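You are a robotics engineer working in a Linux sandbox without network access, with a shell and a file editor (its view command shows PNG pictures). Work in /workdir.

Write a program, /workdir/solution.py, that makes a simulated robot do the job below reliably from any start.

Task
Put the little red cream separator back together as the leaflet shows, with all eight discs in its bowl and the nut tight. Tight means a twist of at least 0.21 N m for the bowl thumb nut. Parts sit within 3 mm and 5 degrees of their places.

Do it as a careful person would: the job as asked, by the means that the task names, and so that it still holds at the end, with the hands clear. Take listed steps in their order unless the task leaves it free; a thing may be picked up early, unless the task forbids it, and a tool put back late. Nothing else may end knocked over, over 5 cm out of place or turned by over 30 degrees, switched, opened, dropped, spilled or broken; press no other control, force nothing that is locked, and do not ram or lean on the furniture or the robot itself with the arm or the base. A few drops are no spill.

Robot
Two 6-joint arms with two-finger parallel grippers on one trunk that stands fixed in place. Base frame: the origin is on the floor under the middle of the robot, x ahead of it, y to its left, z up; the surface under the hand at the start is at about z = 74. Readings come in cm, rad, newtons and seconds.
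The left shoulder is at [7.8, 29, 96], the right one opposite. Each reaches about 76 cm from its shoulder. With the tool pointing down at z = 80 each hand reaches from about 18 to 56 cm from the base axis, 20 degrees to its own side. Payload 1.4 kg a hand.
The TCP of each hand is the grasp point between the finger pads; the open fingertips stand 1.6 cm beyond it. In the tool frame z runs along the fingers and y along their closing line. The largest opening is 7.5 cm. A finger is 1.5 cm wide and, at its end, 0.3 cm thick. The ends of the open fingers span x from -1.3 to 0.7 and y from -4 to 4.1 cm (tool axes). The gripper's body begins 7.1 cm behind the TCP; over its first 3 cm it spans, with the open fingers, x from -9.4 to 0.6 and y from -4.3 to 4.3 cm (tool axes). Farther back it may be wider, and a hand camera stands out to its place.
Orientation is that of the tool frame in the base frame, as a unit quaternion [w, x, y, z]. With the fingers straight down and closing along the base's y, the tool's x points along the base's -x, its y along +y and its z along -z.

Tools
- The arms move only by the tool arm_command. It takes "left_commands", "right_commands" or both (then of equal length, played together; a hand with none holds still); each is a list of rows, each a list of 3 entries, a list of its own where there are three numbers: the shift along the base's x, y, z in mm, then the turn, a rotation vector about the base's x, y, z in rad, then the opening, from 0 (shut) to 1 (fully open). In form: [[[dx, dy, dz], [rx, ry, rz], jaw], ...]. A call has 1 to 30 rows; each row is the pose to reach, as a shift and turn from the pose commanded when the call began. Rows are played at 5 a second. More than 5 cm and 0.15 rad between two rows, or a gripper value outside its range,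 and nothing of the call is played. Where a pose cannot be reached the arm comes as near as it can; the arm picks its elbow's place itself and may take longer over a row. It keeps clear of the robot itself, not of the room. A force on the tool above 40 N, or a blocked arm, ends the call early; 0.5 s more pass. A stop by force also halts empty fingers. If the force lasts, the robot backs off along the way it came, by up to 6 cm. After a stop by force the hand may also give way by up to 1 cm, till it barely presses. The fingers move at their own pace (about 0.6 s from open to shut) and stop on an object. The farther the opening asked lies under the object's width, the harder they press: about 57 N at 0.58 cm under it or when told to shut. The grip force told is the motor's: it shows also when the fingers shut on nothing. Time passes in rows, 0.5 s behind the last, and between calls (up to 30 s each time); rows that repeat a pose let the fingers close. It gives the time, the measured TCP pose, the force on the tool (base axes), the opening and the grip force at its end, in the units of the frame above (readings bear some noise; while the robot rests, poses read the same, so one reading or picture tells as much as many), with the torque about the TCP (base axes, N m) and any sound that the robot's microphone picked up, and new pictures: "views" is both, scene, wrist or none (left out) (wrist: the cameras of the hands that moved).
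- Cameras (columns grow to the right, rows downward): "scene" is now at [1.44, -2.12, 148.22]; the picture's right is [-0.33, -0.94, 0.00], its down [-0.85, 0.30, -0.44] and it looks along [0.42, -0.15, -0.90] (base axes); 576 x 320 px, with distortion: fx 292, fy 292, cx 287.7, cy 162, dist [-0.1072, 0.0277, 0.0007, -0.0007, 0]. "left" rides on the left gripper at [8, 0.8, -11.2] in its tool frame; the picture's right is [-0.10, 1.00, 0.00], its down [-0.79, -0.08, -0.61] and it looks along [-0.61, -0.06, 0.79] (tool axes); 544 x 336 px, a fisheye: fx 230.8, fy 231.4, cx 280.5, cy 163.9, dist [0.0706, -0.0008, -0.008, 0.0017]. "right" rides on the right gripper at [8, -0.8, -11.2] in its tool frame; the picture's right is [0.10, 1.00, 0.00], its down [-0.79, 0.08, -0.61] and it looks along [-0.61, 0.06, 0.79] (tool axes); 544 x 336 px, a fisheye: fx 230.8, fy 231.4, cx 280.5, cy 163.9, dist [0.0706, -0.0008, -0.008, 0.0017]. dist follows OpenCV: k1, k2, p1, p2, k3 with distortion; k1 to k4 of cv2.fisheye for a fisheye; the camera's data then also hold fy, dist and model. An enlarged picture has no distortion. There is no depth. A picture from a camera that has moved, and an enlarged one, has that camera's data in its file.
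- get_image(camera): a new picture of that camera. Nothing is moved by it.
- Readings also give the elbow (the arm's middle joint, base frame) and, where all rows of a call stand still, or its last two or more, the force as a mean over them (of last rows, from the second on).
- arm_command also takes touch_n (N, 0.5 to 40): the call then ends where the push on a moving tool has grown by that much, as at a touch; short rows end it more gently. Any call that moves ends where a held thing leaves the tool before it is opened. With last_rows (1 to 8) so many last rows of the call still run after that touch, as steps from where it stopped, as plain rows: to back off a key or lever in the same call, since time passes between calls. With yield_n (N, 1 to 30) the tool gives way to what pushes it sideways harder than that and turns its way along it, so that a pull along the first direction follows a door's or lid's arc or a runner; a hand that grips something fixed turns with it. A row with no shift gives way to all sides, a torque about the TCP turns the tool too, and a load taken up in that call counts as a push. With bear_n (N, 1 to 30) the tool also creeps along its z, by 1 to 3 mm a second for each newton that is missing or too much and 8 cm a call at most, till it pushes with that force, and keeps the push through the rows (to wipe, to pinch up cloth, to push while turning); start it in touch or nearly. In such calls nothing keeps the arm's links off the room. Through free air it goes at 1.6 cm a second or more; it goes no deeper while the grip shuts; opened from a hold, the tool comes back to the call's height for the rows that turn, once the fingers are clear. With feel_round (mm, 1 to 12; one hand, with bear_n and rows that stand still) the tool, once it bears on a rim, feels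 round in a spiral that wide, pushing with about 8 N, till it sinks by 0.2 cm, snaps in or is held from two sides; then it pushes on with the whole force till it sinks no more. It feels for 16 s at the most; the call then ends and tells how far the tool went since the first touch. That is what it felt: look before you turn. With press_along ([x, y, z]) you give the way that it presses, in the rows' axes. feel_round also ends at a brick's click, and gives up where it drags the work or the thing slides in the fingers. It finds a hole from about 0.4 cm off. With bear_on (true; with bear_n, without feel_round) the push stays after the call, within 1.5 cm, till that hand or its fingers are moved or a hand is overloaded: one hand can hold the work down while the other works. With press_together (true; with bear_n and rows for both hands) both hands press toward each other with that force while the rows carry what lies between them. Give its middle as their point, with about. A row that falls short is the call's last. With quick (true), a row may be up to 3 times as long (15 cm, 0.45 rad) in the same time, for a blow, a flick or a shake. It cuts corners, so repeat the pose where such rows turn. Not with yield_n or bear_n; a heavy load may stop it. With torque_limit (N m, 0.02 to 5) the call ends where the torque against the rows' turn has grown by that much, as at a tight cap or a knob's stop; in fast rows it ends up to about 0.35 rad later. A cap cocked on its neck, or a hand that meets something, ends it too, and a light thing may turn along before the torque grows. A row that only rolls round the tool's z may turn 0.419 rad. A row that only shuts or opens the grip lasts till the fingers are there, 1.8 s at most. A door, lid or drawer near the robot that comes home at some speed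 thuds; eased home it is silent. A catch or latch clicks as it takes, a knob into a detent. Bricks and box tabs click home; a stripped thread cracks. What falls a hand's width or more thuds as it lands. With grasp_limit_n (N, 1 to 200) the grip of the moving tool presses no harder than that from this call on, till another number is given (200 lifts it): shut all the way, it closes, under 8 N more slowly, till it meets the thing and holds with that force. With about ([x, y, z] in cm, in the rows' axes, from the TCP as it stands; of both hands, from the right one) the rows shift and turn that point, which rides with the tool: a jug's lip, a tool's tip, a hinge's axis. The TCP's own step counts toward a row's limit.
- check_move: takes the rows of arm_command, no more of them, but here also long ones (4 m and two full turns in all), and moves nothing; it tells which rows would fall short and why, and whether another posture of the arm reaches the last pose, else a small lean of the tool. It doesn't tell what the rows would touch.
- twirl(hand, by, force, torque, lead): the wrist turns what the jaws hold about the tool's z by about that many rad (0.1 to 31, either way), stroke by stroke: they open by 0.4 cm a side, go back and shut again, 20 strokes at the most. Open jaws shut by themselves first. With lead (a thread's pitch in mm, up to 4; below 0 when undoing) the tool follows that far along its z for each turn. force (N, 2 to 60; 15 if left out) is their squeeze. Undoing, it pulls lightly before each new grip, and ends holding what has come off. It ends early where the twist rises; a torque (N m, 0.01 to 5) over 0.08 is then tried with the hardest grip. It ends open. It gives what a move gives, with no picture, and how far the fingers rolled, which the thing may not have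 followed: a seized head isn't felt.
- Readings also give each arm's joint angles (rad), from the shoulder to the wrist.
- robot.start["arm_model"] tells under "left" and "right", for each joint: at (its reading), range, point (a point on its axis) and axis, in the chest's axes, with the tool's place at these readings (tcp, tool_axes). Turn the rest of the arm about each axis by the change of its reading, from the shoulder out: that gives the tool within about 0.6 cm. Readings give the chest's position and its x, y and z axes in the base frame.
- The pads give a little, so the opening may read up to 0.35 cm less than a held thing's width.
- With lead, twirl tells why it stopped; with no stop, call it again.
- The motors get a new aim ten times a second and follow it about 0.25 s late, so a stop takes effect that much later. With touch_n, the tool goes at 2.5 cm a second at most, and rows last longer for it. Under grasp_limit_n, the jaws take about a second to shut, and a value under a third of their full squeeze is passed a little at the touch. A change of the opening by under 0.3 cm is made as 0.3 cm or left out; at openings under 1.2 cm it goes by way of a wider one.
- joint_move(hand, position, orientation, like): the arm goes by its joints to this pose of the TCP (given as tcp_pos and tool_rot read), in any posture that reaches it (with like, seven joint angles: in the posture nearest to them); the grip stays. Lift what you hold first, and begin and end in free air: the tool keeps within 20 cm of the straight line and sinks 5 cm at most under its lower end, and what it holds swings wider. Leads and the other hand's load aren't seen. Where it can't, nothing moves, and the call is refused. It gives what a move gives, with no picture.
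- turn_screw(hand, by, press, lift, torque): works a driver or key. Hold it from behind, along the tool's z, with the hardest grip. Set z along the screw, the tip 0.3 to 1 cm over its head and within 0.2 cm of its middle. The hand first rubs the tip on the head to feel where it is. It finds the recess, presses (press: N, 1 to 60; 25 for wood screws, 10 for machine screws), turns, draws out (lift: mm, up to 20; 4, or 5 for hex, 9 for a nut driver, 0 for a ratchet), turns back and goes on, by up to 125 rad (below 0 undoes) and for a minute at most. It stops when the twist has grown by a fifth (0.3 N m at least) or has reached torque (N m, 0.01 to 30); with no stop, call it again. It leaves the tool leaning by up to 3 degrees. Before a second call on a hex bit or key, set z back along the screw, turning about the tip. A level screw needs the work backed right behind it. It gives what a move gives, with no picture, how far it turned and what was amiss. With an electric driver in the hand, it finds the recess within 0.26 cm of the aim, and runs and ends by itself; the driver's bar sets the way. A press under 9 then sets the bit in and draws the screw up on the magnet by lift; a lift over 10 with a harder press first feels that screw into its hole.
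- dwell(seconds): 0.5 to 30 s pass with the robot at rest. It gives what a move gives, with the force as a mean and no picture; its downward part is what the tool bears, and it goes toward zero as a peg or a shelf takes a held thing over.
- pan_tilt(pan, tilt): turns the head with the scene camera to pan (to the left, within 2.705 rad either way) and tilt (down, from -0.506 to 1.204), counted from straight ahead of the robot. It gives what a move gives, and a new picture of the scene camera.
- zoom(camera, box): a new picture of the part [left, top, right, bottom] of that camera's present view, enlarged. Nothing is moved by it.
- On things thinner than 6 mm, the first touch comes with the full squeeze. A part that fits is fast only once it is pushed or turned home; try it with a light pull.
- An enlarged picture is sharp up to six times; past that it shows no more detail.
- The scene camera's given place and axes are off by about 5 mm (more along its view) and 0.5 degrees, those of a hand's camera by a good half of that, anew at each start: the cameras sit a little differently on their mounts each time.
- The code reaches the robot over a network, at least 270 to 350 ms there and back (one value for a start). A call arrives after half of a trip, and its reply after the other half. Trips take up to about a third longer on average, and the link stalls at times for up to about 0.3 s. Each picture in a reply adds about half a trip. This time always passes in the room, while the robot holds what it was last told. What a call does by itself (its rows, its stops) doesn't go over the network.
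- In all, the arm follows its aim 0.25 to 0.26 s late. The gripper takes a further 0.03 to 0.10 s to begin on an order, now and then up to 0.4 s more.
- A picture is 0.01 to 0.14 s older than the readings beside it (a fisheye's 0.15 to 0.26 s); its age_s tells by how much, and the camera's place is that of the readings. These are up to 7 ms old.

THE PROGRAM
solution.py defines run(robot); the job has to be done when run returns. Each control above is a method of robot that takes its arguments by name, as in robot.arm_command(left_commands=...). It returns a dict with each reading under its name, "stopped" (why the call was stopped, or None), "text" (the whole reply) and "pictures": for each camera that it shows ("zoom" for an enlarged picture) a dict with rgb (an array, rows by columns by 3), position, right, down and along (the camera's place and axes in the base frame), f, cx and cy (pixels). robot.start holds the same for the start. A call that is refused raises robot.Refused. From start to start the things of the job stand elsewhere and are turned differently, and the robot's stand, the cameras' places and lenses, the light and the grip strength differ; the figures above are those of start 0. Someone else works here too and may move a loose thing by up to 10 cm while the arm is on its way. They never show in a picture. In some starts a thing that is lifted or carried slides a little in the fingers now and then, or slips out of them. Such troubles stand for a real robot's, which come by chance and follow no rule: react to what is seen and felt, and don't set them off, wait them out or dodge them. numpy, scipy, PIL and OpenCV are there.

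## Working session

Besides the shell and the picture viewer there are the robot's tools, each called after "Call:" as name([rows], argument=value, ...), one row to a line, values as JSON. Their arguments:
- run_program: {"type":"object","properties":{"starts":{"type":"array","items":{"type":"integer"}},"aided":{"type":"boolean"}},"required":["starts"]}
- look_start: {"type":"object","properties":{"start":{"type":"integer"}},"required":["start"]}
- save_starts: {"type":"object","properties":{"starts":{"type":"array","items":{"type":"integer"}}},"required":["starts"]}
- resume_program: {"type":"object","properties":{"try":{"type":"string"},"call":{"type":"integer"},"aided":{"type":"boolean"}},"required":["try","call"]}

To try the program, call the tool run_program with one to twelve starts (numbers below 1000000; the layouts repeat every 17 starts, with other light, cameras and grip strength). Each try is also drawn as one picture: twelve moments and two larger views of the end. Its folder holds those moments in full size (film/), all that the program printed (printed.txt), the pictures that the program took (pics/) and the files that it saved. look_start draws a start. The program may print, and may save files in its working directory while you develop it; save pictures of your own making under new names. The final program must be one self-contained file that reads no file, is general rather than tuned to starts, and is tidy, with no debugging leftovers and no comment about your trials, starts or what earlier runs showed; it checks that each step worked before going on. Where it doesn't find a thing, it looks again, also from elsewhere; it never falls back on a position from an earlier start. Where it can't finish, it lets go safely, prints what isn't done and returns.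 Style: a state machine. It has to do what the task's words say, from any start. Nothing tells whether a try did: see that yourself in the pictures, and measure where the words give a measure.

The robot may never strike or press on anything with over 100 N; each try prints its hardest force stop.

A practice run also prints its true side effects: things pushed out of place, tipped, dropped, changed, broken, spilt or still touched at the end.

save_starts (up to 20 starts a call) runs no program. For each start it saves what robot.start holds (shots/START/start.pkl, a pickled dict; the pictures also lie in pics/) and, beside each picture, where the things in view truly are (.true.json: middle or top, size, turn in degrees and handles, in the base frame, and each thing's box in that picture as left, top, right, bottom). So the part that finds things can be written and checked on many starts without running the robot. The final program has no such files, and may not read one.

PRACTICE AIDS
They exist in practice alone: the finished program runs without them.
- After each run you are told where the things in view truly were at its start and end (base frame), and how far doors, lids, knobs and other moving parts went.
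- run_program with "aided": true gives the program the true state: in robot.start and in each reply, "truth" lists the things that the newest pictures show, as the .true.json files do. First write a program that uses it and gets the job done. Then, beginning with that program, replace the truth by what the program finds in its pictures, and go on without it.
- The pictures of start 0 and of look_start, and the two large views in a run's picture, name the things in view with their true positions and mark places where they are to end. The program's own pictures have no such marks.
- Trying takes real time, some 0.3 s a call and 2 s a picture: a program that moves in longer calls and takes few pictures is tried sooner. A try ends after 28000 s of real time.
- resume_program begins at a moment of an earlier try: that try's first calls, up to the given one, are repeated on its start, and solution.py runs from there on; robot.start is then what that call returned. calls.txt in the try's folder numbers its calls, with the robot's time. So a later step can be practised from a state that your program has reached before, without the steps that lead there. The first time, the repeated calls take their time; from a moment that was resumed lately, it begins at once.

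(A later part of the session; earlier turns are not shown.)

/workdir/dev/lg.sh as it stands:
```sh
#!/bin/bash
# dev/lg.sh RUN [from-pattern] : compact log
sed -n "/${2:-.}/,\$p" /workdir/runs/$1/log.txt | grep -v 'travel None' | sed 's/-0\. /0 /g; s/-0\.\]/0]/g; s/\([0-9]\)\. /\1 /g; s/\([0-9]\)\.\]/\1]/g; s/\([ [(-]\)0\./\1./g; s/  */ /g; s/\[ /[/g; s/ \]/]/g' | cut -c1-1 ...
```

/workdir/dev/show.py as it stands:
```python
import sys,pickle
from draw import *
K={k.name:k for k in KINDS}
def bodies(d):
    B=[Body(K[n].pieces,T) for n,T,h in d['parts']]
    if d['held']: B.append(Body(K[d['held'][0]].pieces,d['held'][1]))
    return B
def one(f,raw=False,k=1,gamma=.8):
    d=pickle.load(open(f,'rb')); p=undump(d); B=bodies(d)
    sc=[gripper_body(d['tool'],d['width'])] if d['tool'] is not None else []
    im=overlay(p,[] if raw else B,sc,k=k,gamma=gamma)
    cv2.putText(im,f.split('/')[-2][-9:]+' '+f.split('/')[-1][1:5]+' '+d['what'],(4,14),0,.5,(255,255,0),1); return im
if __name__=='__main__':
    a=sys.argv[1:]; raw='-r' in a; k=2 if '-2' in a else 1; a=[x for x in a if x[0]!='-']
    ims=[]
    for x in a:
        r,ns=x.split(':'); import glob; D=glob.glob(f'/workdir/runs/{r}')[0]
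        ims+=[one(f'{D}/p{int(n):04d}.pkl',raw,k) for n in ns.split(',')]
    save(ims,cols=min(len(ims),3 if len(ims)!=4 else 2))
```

```bash
cd /workdir; ls; dev/lg.sh 036_start88 | sed -n 1,200p | cut -c1-200
```

```text
__pycache__
dev
pics
runs
shots
solution.py
start0
-> survey
 [11 48s] calibrate right True 1
 [13 52s] calibrate right True 2
== step 0 bowl base right cost .0 tilt 15 at [48.86 -4.48 74.89] lean 0
 [15 57s] approach fit(.60/353 [-.55 .06 -.71] [0 .9 0])
 [19 67s] descend [-.01 .03 .06] [.1 -.1 .1] F[1 0 1] g0
 [19 67s] at grip [-.01 .03 .06] [.1 -.1 .1]
 [20 68s] closed 1.34 F[-2 -2 1] g32
 [21 71s] lifted 1.34 F[0 -1 -3] g32
 [23 76s] tower fit(.71/374 [.08 .07 -.1] [.2 .1 -.2])
 [23 76s] measure fit(.61/289 [-.07 -.03 .03] [-.2 -.1 0]) [-.06 -.06 .03] [-.2 -.1 0]
 [23 76s] room [5 6.79] [.78 .69]
 [25 79s] tower fit(.75/322 [-.01 -.02 -.04] [0 .1 -.1])
 [25 79s] measure fit(.62/289 [-.01 0 .01] [.1 -.1 0]) [0 .01 .01] [.1 -.1 0]
 [25 79s] room [4.99 6.78] [.77 .69]
 [25 79s] aim .16 .73 [-.16 -.01 -.35] [-.1 .7 0]
 [26 82s] descend .30 [-.13 .03 .21] [.3 -.1 0] F[4 2 0] g32
 [27 83s] descend -.50 [-.13 -.03 -.01] [.3 -.1 0] F[0 1 4] g33
 [30 88s] tower fit(.77/354 [.02 .02 -.09] [0 .2 0])
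 [30 88s] verify .58 1 [-.03 -.02 .03] [.2 -.2 0]
== step 1 bowl ring right cost 2.2 tilt 25 at [49.16 4.07 75.9] lean 0
 [32 95s] approach fit(.70/193 [.04 -.19 -.03] [0 .1 -.2])
 [34 99s] descend [-.01 .1 .19] [.2 .1 .3] F[-3 -2 0] g0
 [34 99s] at grip [-.01 .1 .19] [.2 .1 .3]
 [35 103s] closed 2.64 F[1 1 0] g15
 [36 105s] lifted 2.64 F[0 0 0] g15
 [38 110s] tower fit(.75/275 [0 .02 -.04] [0 .1 0]) fit(.62/327 [-.01 0 .01] [-.1 0 0])
 [38 110s] measure fit(.74/179 [.26 .13 -.11] [-.2 -.5 0]) [.27 .13 -.11] [-.2 -.5 0]
 [38 110s] room [0 .58] [.94 .97]
 [40 115s] tower fit(.71/304 [-.13 -.02 .01] [0 .1 -.1]) fit(.64/267 [-.02 -.01 .01] [0 .1 0])
 [40 115s] measure fit(.71/166 [-.11 -.05 .08] [.2 .2 0]) [-.11 -.05 .08] [.2 .2 0]
 [40 115s] room [.41 1.21] [.94 .97]
 [41 118s] aim .18 .67 [-.03 .05 -.26] [-.1 .1 0]
 [42 120s] descend .47 [.06 0 .47] [.1 0 0] F[0 0 1] g21
 [42 120s] settled [.06 0 .47] [.1 0 0]
 [45 124s] tower fit(.77/292 [.03 .08 -.02] [0 0 0]) fit(.66/304 [-.03 0 .04] [0 -.3 0])
 [45 124s] verify .69 1 [.03 -.03 .02] [.2 .1 0]
== step 2 cone disc right cost .0 tilt 10 at [33.71 -4.14 76.1] lean 0
 [47 131s] approach fit(.66/130 [-.11 0 .04] [0 0 0])
 [49 135s] descend [-.05 -.09 -.1] [-.3 .3 -.1] F[0 -1 1] g0
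 [49 135s] at grip [-.05 -.09 -.1] [-.3 .3 -.1]
 [50 138s] closed 4.82 F[1 1 1] g14
 [51 140s] lifted 4.82 F[0 1 -1] g15
 [53 144s] tower fit(.77/366 [.05 0 -.04] [0 .1 0]) fit(.69/261 [-.02 -.02 .07] [0 -.1 0]) fit(.70/171 [0 -.01 .01] [.1 0 0])
 [53 144s] measure fit(.59/143 [-.01 0 .08] [-1.9 4 0]) [0 0 .07] [-1.9 4 0]
 [53 144s] room [2.03 2.03] [.73 .66]
 [55 148s] tower fit(.77/349 [-.02 .06 -.04] [0 .1 0]) fit(.66/235 [-.02 0 .03] [.1 -.1 0]) fit(.70/167 [0 .01 -.01] [0 .1 0])
 [55 148s] measure fit(.55/144 [-.04 -.02 .03] [-.2 .3 0]) [-.04 -.01 .03] [-.2 .3 0]
 [55 148s] room [2.03 2.03] [.74 .67]
 [56 151s] aim .10 .52 [-.03 0 -.16] [.1 .2 0]
 [57 153s] descend 5.25 [-.04 .01 5.28] [.3 -.5 0] F[-1 0 1] g14
 [60 157s] tower fit(.77/355 [.03 .01 -.05] [0 .1 0]) fit(.69/214 [.01 -.01 .01] [0 0 0]) fit(.66/144 [.01 0 0] [0 0 0])
 [60 157s] verify .78 1 [0 0 .01] [-.1 0 0]
== step 3 cone disc right cost .0 tilt 10 at [26.15 -4.24 76.1] lean 0
 [62 164s] approach fit(.69/130 [.02 .08 .05] [.1 0 0])
 [64 168s] descend [-.14 -.26 -.26] [-.7 .5 .3] F[-3 -3 1] g0
 [66 173s] at grip [.02 .06 -.02] [.2 -.1 -.3]
 [67 175s] closed 4.70 F[1 1 -1] g13
 [68 177s] lifted 4.68 F[-1 -1 -2] g12
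 [70 182s] tower fit(.76/363 [.03 .02 -.05] [.1 .1 0]) fit(.74/166 [0 -.01 .02] [0 0 0]) fit(.78/114 [-.01 0 .02] [0 0 0])
 [70 182s] measure fit(.53/137 [-.01 -.01 .01] [-1.3 6.3 0]) [0 -.01 .01] [-1.3 6.3 0]
 [70 182s] room [1.97 1.97] [.77 .7]
 [72 186s] tower fit(.77/346 [.02 -.01 0] [0 0 0]) fit(.72/148 [0 0 -.01] [0 -.1 0]) fit(.76/114 [-.01 -.01 .01] [0 0 0])
 [72 186s] measure fit(.53/136 [0 0 0] [.3 .4 0]) [0 0 0] [.3 .4 0]
 [72 186s] room [1.96 1.96] [.78 .71]
 [73 189s] aim .09 1.17 [-.02 .05 -.31] [0 .3 0]
 [74 191s] descend 4.86 [.02 -.08 4.96] [0 -.4 0] F[0 0 0] g12
 [77 195s] tower fit(.79/345 [.02 -.02 -.03] [0 0 0]) fit(.69/207 [0 -.01 .01] [0 .1 0]) fit(.79/53 [-.02 -.02 .01] [0 0 0])
 [77 195s] verify .78 1 [-.01 .02 .05] [.1 -.3 0]
== step 4 cone disc right cost .0 tilt 10 at [33.6 3.88 76.1] lean 0
 [79 203s] approach fit(.66/131 [-.06 -.02 .03] [0 0 0])
 [81 207s] descend [.05 .02 -.05] [-.1 0 0] F[0 0 1] g0
 [81 207s] at grip [.05 .02 -.05] [-.1 0 0]
 [82 209s] closed 4.82 F[0 0 1] g14
 [83 211s] lifted 4.82 F[0 -1 -1] g14
 [85 216s] tower fit(.77/362 [.06 .02 -.02] [0 0 0]) fit(.74/157 [0 0 .01] [0 -.1 0]) fit(.80/113 [0 .01 .01] [0 0 0])
 [85 216s] measure fit(.54/141 [.05 .02 -.01] [-2 6.6 0]) [.06 .02 -.01] [-2 6.6 0]
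 [85 216s] room [2.04 2.04] [.78 .71]
 [87 221s] tower fit(.76/347 [-.04 .07 -.01] [0 0 .1]) fit(.72/135 [-.01 .01 0] [0 -.1 0]) fit(.78/112 [-.01 .01 -.01] [0 0 0])
 [87 221s] measure fit(.52/141 [-.01 -.01 0] [0 .4 0]) [-.01 -.01 0] [0 .4 0]
 [87 221s] room [2.04 2.04] [.79 .72]
 [90 228s] aim .05 1.10 [.02 .08 .19] [.1 0 0]
 [91 230s] descend 4.47 [-.07 -.06 4.6] [-.1 -.1 0] F[0 1 0] g14
 [94 234s] tower fit(.77/355 [.04 .04 .01] [0 0 0]) fit(.68/200 [0 0 .01] [0 .1 0]) fit(.68/50 [.01 0 0] [.1 0 0])
 [94 234s] verify .74 1 [-.01 .01 .04] [.1 -.4 0]
== step 5 cone disc right cost .0 tilt 10 at [26.07 3.79 76.1] lean 0
 [96 242s] approach fit(.65/129 [-.02 0 .01] [0 0 0])
 [98 245s] descend [.03 .01 .05] [-.1 .2 0] F[1 3 1] g0
 [98 245s] at grip [.03 .01 .05] [-.1 .2 0]
 [99 248s] closed 4.69 F[1 1 1] g12
 [100 250s] lifted 4.67 F[-2 -4 0] g11
 [102 255s] tower fit(.77/362 [0 0 -.05] [0 .1 0]) fit(.76/153 [0 0 .01] [0 0 0]) fit(.68/113 [-.01 .01 .01] [0 0 0])
 [102 255s] measure fit(.56/136 [-.02 -.01 .02] [-1.2 6.8 -.1]) [0 -.01 0] [-1.2 6.8 -.1]
 [102 255s] room [1.95 1.95] [.79 .72]
 [104 260s] tower fit(.78/353 [.02 -.04 -.02] [-.1 0 0]) fit(.76/134 [0 -.01 0] [0 0 0]) fit(.75/113 [-.01 0 0] [0 .1 0])
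 [104 260s] measure fit(.54/135 [-.01 0 .01] [.2 .4 0]) [-.01 0 .01] [.2 .4 0]
 [104 260s] room [1.94 1.94] [.79 .73]
 [104 260s] aim .06 .93 [-.01 .05 .17] [-.4 -.8 0]
 [105 263s] descend 4.09 [-.04 .01 4.3] [.2 -.3 0] F[0 0 0] g11
 [108 267s] tower fit(.78/350 [.01 .03 -.02] [0 0 0]) fit(.68/196 [0 0 0] [0 0 0]) fit(.55/51 [-.01 -.01 0] [0 -.1 0])
 [108 267s] verify .78 1 [-.01 .01 .02] [.1 -.4 0]
== step 6 cone disc right cost .0 tilt 10 at [33.52 11.91 76.1] lean 0
 [110 274s] approach fit(.66/130 [-.04 -.03 0] [0 0 0])
 [112 278s] descend [-.03 -.04 -.04] [-.1 -.1 0] F[-4 -5 2] g0
 [112 278s] at grip [-.03 -.04 -.04] [-.1 -.1 0]
 [113 281s] closed 4.85 F[1 1 1] g9
 [114 283s] lifted 4.85 F[-1 0 -1] g9
 [116 289s] tower fit(.76/366 [.03 .01 -.01] [0 .1 0]) fit(.74/141 [.01 -.01 .01] [0 0 0]) fit(.77/113 [-.02 0 .03] [0 0 0])
 [116 289s] measure fit(.57/144 [.05 .01 .01] [-1.6 4.9 0]) [.07 .02 .01] [-1.6 4.9 0]
 [116 289s] room [2.04 2.04] [.75 .68]
 [118 293s] tower fit(.77/350 [-.01 0 -.02] [0 0 0]) fit(.76/130 [0 0 0] [0 -.1 0]) fit(.78/112 [-.02 -.01 .01] [0 .1 0])
 [118 293s] measure fit(.52/143 [-.02 -.01 .01] [-.2 .2 0]) [-.02 -.01 .01] [-.2 .2 0]
 [118 293s] room [2.04 2.04] [.75 .69]
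 [118 293s] aim .05 .61 [-.01 -.05 0] [0 -.6 0]
 [119 295s] descend 3.70 [0 .02 3.91] [.2 -.3 0] F[0 1 0] g9
 [122 299s] tower fit(.77/351 [.03 -.01 .02] [0 0 0]) fit(.66/192 [.01 -.01 .02] [0 .1 0]) fit(.77/53 [-.01 0 0] [0 0 0])
 [122 299s] verify .78 1 [0 0 .09] [.1 -.2 0]
== step 7 cone disc right cost .0 tilt 10 at [25.98 11.81 76.1] lean 0
 [125 309s] approach fit(.68/128 [.03 .03 -.01] [0 0 0])
 [127 313s] descend [.02 -.04 .07] [-.1 -.2 -.1] F[0 0 1] g0
 [127 313s] at grip [.02 -.04 .07] [-.1 -.2 -.1]
 [128 315s] closed 4.69 F[1 2 0] g11
 [129 317s] lifted 4.67 F[0 2 -1] g10
 [131 324s] tower fit(.76/366 [.02 .02 -.03] [0 .1 0]) fit(.76/136 [.01 0 0] [0 0 0]) fit(.77/115 [0 0 .01] [-.1 0 0])
 [131 324s] measure fit(.53/135 [.03 0 -.01] [-1.5 7.3 -.1]) [.05 .01 -.02] [-1.5 7.3 -.1]
 [131 324s] room [1.96 1.96] [.8 .73]
 [133 328s] tower fit(.78/351 [-.02 .04 0] [-.1 0 0]) fit(.75/128 [-.01 .01 0] [0 -.1 0]) fit(.79/115 [-.01 .01 -.01] [-.1 0 0])
 [133 328s] measure fit(.55/134 [-.03 0 .02] [.2 .6 0]) [-.02 0 .01] [.2 .6 0]
 [133 328s] room [1.95 1.95] [.81 .74]
 [136 336s] aim .09 1.27 [.06 -.08 .01] [.3 -.1 0]
 [137 338s] descend 3.31 [.43 .18 3.72] [-.1 -1.1 0] F[0 0 4] g13
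 [140 343s] tower fit(.75/347 [.01 -.01 -.01] [0 0 0]) fit(.68/186 [0 0 0] [0 0 0]) fit(.84/56 [-.03 -.02 0] [0 -.1 0])
 [140 343s] verify [0 0 0] [0 0 0]
 [142 345s] tower fit(.73/314 [0 .05 -.02] [0 .1 0]) fit(.67/187 [0 .01 .02] [-.1 .1 0]) fit(.83/58 [-.03 -.01 .01] [0 0 0])
 [142 345s] verify [0 0 0] [0 0 0]
 [144 349s] tower fit(.73/336 [-.11 .02 -.02] [-.1 .2 0]) fit(.64/194 [.04 -.01 .02] [.1 .3 0]) fit(.74/52 [.01 -.01 .01] [.1 0 0])
 [144 349s] verify [0 0 0] [0 0 0]
 [144 349s] setback is not seen on its seat
-> look_around
 [146 356s] around False [40.27 -17.66 86.51] .63
 [148 367s] near False [40.27 -17.66 86.51] .63
-> look_elsewhere
 [150 380s] elsewhere cone disc
 [151 380s] elsewhere cone disc
-> inspect
 [153 402s] inspect False [40.26 -17.69 86.51] .63
 [153 402s] setback is not where it seemed to be
-> look_around
 [155 415s] around True [49.28 -16.28 76.86] 86.34
-> inspect
 [157 427s] inspect False [40.26 -17.69 86.51] .63
 [157 427s] setback is not where it seemed to be
-> look_around
 [159 441s] around True [49.32 -16.32 76.63] 90.08
-> inspect
 [161 453s] inspect False [40.26 -17.69 86.51] .63
 [161 453s] setback is not where it seemed to be
-> look_around
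 [163 466s] around False [40.26 -17.69 86.51] .63
 [165 478s] near False [40.26 -17.69 86.51] .63
-> look_elsewhere
 [167 491s] elsewhere cone disc
 [168 491s] elsewhere cone disc
-> inspect
 [170 512s] inspect False [40.25 -17.7 86.51] .63
 [170 512s] setback is not where it seemed to be
-> look_around
 [172 524s] around False [40.25 -17.7 86.51] .63
 [175 535s] calibrate left True 1
 [177 540s] calibrate left True 2
 [179 545s] near False [40.25 -17.72 86.51] .63
-> look_elsewhere
 [181 560s] elsewhere cone disc
 [182 560s] elsewhere cone disc
-> inspect
 [185 584s] inspect False [40.24 -17.74 86.51] .63
 [185 584s] setback is not where it seemed to be
-> look_around
 [187 598s] around False [40.24 -17.74 86.51] .63
 [189 610s] near False [40.24 -17.74 86.51] .63
-> look_elsewhere
 [191 624s] elsewhere cone disc
 [192 624s] elsewhere cone disc
-> inspect
 [195 647s] inspect False [40.24 -17.74 86.51] .63
 [195 647s] setback is not where it seemed to be
-> look_around
 [197 660s] around False [40.24 -17.74 86.51] .63
 [199 673s] near False [40.24 -17.74 86.51] .63
-> look_elsewhere
 [201 686s] elsewhere cone disc
 [202 686s] elsewhere cone disc
-> inspect
 [207 711s] inspect False [40.24 -17.74 86.51] .63
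 [207 711s] setback is not where it seemed to be
-> look_around
 [209 724s] around False [40.24 -17.74 86.51] .63
 [211 736s] near False [40.24 -17.74 86.51] .63
-> look_elsewhere
 [213 749s] elsewhere cone disc
```

```bash
cd /workdir; dev/lg.sh 036_start88 | sed -n 200,300p | cut -c1-200; cd dev; python3 show.py -r 036_start88:137,140,142,144 2>&1 | tail -3; ls ../runs/036_start88 | head -30
```

```text
 [213 749s] elsewhere cone disc
 [214 749s] elsewhere cone disc
 [215 749s] elsewhere cone disc
== step 7 cone disc right cost .8 tilt 25 at [33.45 19.88 76.1] lean 0
 [218 780s] approach fit(.66/118 [.04 -.1 0] [0 -.1 0])
 [222 788s] descend [-.05 0 .16] [-.3 .1 0] F[-2 -4 0] g0
 [222 788s] at grip [-.05 0 .16] [-.3 .1 0]
 [223 790s] closed 4.69 F[-2 -4 0] g10
 [224 793s] lifted 4.49 F[-3 -6 -1] g11
 [226 798s] tower fit(.71/280 [0 .02 -.02] [0 0 0]) fit(.71/182 [0 .01 -.01] [-.1 -.1 0]) fit(.76/115 [-.03 -.01 -.01] [0 0 0])
 [226 798s] measure fit(.58/120 [.19 .07 -.1] [-2.2 5 .1]) [.19 .07 -.1] [-2.2 5 .1]
 [226 798s] room [1.86 1.87] [.93 .98]
 [228 802s] tower fit(.70/267 [-.01 .04 0] [0 .1 0]) fit(.72/142 [-.01 .01 0] [0 0 0]) fit(.70/115 [-.03 0 -.02] [0 .1 0])
 [228 802s] measure fit(.57/120 [.06 .03 -.03] [-.1 -.1 0]) [.06 .03 -.03] [-.1 -.1 0]
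 [228 802s] room [1.86 1.87] [.93 .98]
 [229 806s] aim .11 .20 [.05 0 .06] [0 .2 0]
 [230 808s] descend 3.31 [-.01 -.03 3.43] [-.1 .2 0] F[-4 0 1] g11
 [233 812s] tower fit(.72/261 [0 .01 -.01] [0 .1 0]) fit(.70/188 [.01 .01 -.02] [0 -.1 0]) fit(.77/56 [-.03 -.02 0] [0 0 0])
 [233 812s] verify .72 1 [0 0 .04] [0 .2 0]
== step 8 cone disc right cost .3 tilt 20 at [25.91 19.79 76.1] lean 0
 [236 821s] approach fit(.66/123 [-.08 0 -.03] [0 -.1 0])
 [238 825s] descend [-.04 .03 -.05] [-.2 0 0] F[0 0 1] g0
 [238 825s] at grip [-.04 .03 -.05] [-.2 0 0]
 [239 828s] closed 4.52 F[-1 -2 0] g15
 [240 830s] lifted 4.51 F[2 4 -2] g14
 [242 836s] tower fit(.77/310 [.02 .01 -.02] [0 0 0]) fit(.73/170 [0 0 .01] [0 0 0]) fit(.77/116 [-.02 -.02 .02] [0 -.1 0])
 [242 836s] measure fit(.58/125 [.03 .01 .09] [-.9 1.7 0]) [.04 .01 .08] [-.9 1.7 0]
 [242 836s] room [1.74 1.88] [.92 .85]
 [244 839s] tower fit(.76/314 [.01 -.04 -.02] [0 0 0]) fit(.77/131 [0 -.01 -.01] [0 0 0]) fit(.74/115 [-.01 -.01 -.01] [0 0 0])
 [244 839s] measure fit(.58/125 [-.03 -.01 .01] [-.1 .2 0]) [-.02 -.01 .01] [-.1 .2 0]
 [244 839s] room [1.72 1.88] [.92 .85]
 [247 847s] aim .10 .27 [.02 -.02 .1] [.2 -.2 0]
 [248 849s] descend 2.92 [.02 .06 2.99] [-.1 .3 0] F[2 1 1] g13
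 [251 853s] tower fit(.75/291 [-.02 .11 -.02] [0 0 0]) fit(.71/184 [0 .02 -.01] [-.1 -.1 0]) fit(.79/53 [-.04 .01 -.01] [0 -.1 0])
 [251 853s] verify .73 1 [0 -.01 .03] [0 .2 0]
-> inspect
 [254 863s] inspect False [40.25 -17.74 87.24] .27
 [254 863s] setback is not where it seemed to be
-> look_around
 [257 875s] around False [40.25 -17.74 87.24] .27
 [259 884s] near False [40.25 -17.74 87.24] .27
-> look_elsewhere
 [262 905s] elsewhere cone disc
 [263 905s] elsewhere cone disc
-> inspect
 [265 927s] inspect True [50.21 -11.07 75.47] .29
== step 9 cone disc right cost .3 tilt 5 at [50.21 -11.07 74.87] lean 0
 [267 938s] approach fit(.71/145 [-.01 -.03 0] [.2 -.1 0])
 [270 944s] descend [.06 -.03 .12] [0 .1 0] F[8 3 -1] g0
 [271 945s] at grip [.07 0 .02] [.1 .1 0]
 [272 948s] closed 4.52 F[2 1 1] g12
 [273 950s] lifted 4.54 F[1 1 -1] g12
 [275 955s] tower fit(.74/337 [.01 .06 -.04] [0 0 .1]) fit(.69/108 [.01 0 .01] [.1 0 0]) fit(.75/104 [-.02 0 .03] [-.1 -.1 0])
 [275 955s] measure fit(.64/136 [-.22 -.07 0] [0 -.2 0]) [-.22 -.07 0] [0 -.2 0]
 [275 955s] room [1.86 1.89] [.45 .38]
 [277 957s] tower fit(.75/333 [.02 -.05 -.03] [0 0 0]) fit(.72/115 [.01 -.02 -.01] [0 -.1 0]) fit(.84/71 [-.01 -.02 .02] [0 0 0])
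 [277 957s] measure fit(.66/137 [-.03 -.01 .03] [0 .3 0]) [-.03 -.01 .03] [0 .3 0]
 [277 957s] room [1.85 1.88] [.46 .39]
 [279 962s] aim .19 .13 [.02 -.07 .05] [-.2 -.1 0]
 [280 964s] descend 2.53 [-.07 .04 2.58] [.2 .1 0] F[-6 -3 0] g12
 [283 968s] tower fit(.78/366 [-.01 .03 -.02] [0 0 0]) fit(.65/170 [.01 0 .01] [0 0 0]) fit(.69/41 [.04 .03 -.01] [-.1 .1 0])
 [283 968s] verify .82 1 [-.01 0 .05] [.1 -.2 0]
== step 10 dividing disc right cost .0 tilt 10 at [41.3 3.93 76.1] lean 0
 [285 976s] approach fit(.67/152 [.03 -.15 .08] [0 -.1 0])
 [288 982s] descend [.09 .07 .05] [0 0 .1] F[0 0 1] g0
 [288 982s] at grip [.09 .07 .05] [0 0 .1]
 [289 984s] closed 4.82 F[1 2 1] g14
 [290 986s] lifted 4.82 F[0 2 -2] g14
 [292 992s] tower fit(.76/337 [.03 -.01 -.01] [0 0 0]) fit(.72/119 [.01 0 -.01] [0 0 0]) fit(.77/111 [-.01 0 .02] [0 .2 0])
 [292 992s] measure fit(.49/140 [-.03 0 .01] [-3.7 7.8 .1]) [-.03 0 .01] [-3.7 7.8 .1]
 [292 992s] room [1.42 2.04] [.82 .75]
 [294 997s] tower fit(.76/303 [-.02 .03 0] [.1 0 0]) fit(.77/121 [0 0 0] [0 -.1 0]) fit(.65/112 [-.01 -.01 0] [-.1 .2 0])
 [294 997s] measure fit(.54/141 [-.03 -.03 0] [-.8 .6 0]) [-.03 -.02 0] [-.8 .6 0]
 [294 997s] room [1.38 2.02] [.84 .78]
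 [295 1000s] aim .04 1.04 [-.05 .01 -.34] [.3 .3 0]
 [296 1002s] descend 2.15 [-.15 -.02 2.04] [0 -.4 0] F[0 1 2] g14
 [299 1006s] tower fit(.75/298 [.04 .03 .04] [0 0 0]) fit(.71/164 [.01 0 .02] [0 0 0]) fit(.70/52 [-.01 -.01 0] [0 0 0])
 [299 1006s] verify .45 1 [-.01 .01 .08] [-.1 .2 0]
-> inspect
 [304 1019s] inspect True [54.78 20.32 77.48] 18.31
== step 11 bowl hood left cost 3.5 tilt 40 at [53.84 20.32 74.63] lean 18
 [306 1039s] approach fit(.72/221 [.11 .04 .02] [0 -.1 0])
 [308 1043s] descend [.3 .03 -.01] [.2 -.3 .3] F[6 -1 -1] g0
 [310 1048s] at grip [-.05 -.01 -.05] [-.1 -.2 .2]
 [311 1050s] closed 5.80 F[1 -1 1] g26
 [312 1052s] lifted 5.80 F[0 0 -3] g25
 [314 1057s] tower fit(.75/152 [-.4 -.12 .08] [.1 .3 0]) fit(.78/124 [.02 .11 .02] [-.1 .3 0]) fit(.57/131 [.01 .05 -.05] [-.3 0 0])
 [314 1057s] measure fit(.65/181 [.04 -.09 .09] [-.3 -.1 0]) [.04 -.1 .09] [-.3 -.1 0]
 [314 1057s] room [.74 2.09] [.89 .67]
 [316 1061s] tower fit(.67/249 [.11 .05 .05] [.3 -.1 0]) fit(.80/114 [.01 .1 0] [-.1 0 0]) fit(.42/54 [.01 .02 0] [-.1 .2 0])
 [316 1061s] measure fit(.65/181 [0 0 0] [0 0 0]) [0 0 0] [0 0 0]
 [316 1061s] room [.74 2.09] [.89 .67]
 [316 1061s] aim .04 .45 [.03 .03 -.1] [.1 .5 0]
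 [317 1064s] descend 2.30 [-.05 -.02 3.02] [-.7 -.3 0] F[-1 1 -1] g26
 [317 1064s] setback does not go onto its seat
 [319 1065s] tower fit(.68/243 [-.09 -.12 -.02] [.3 0 -.1]) fit(.80/111 [0 .07 -.01] [-.1 0 0]) fit(.35/55 [-.01 .02 -.02] [-.1 0 0])
 [319 1065s] measure fit(.64/181 [0 0 0] [-.1 0 0]) [0 0 0] [-.1 0 0]
 [319 1065s] room [.74 2.08] [.88 .66]
 [320 1068s] aim .13 .41 [0 -.04 -.32] [.3 0 0]
 [321 1070s] descend 2.30 [-.06 .03 2.43] [-.2 .1 0] F[0 0 0] g26
 [322 1072s] descend -.50 [-.11 -.05 -.07] [-.5 -.1 0] F[2 -1 3] g25
    d=pickle.load(open(f,'rb')); p=undump(d); B=bodies(d)
                  ~~~~^^^^^^^^
FileNotFoundError: [Errno 2] No such file or directory: '/workdir/runs/036_start88/p0137.pkl'
calls.txt
film
film.png
log.txt
p0015.pkl
p0023.pkl
p0025.pkl
p0030.pkl
p0032.pkl
p0038.pkl
p0040.pkl
p0045.pkl
p0047.pkl
p0053.pkl
p0055.pkl
p0060.pkl
p0062.pkl
p0070.pkl
p0072.pkl
p0077.pkl
p0079.pkl
p0085.pkl
p0087.pkl
p0094.pkl
p0096.pkl
p0102.pkl
p0104.pkl
p0108.pkl
p0110.pkl
p0116.pkl
```

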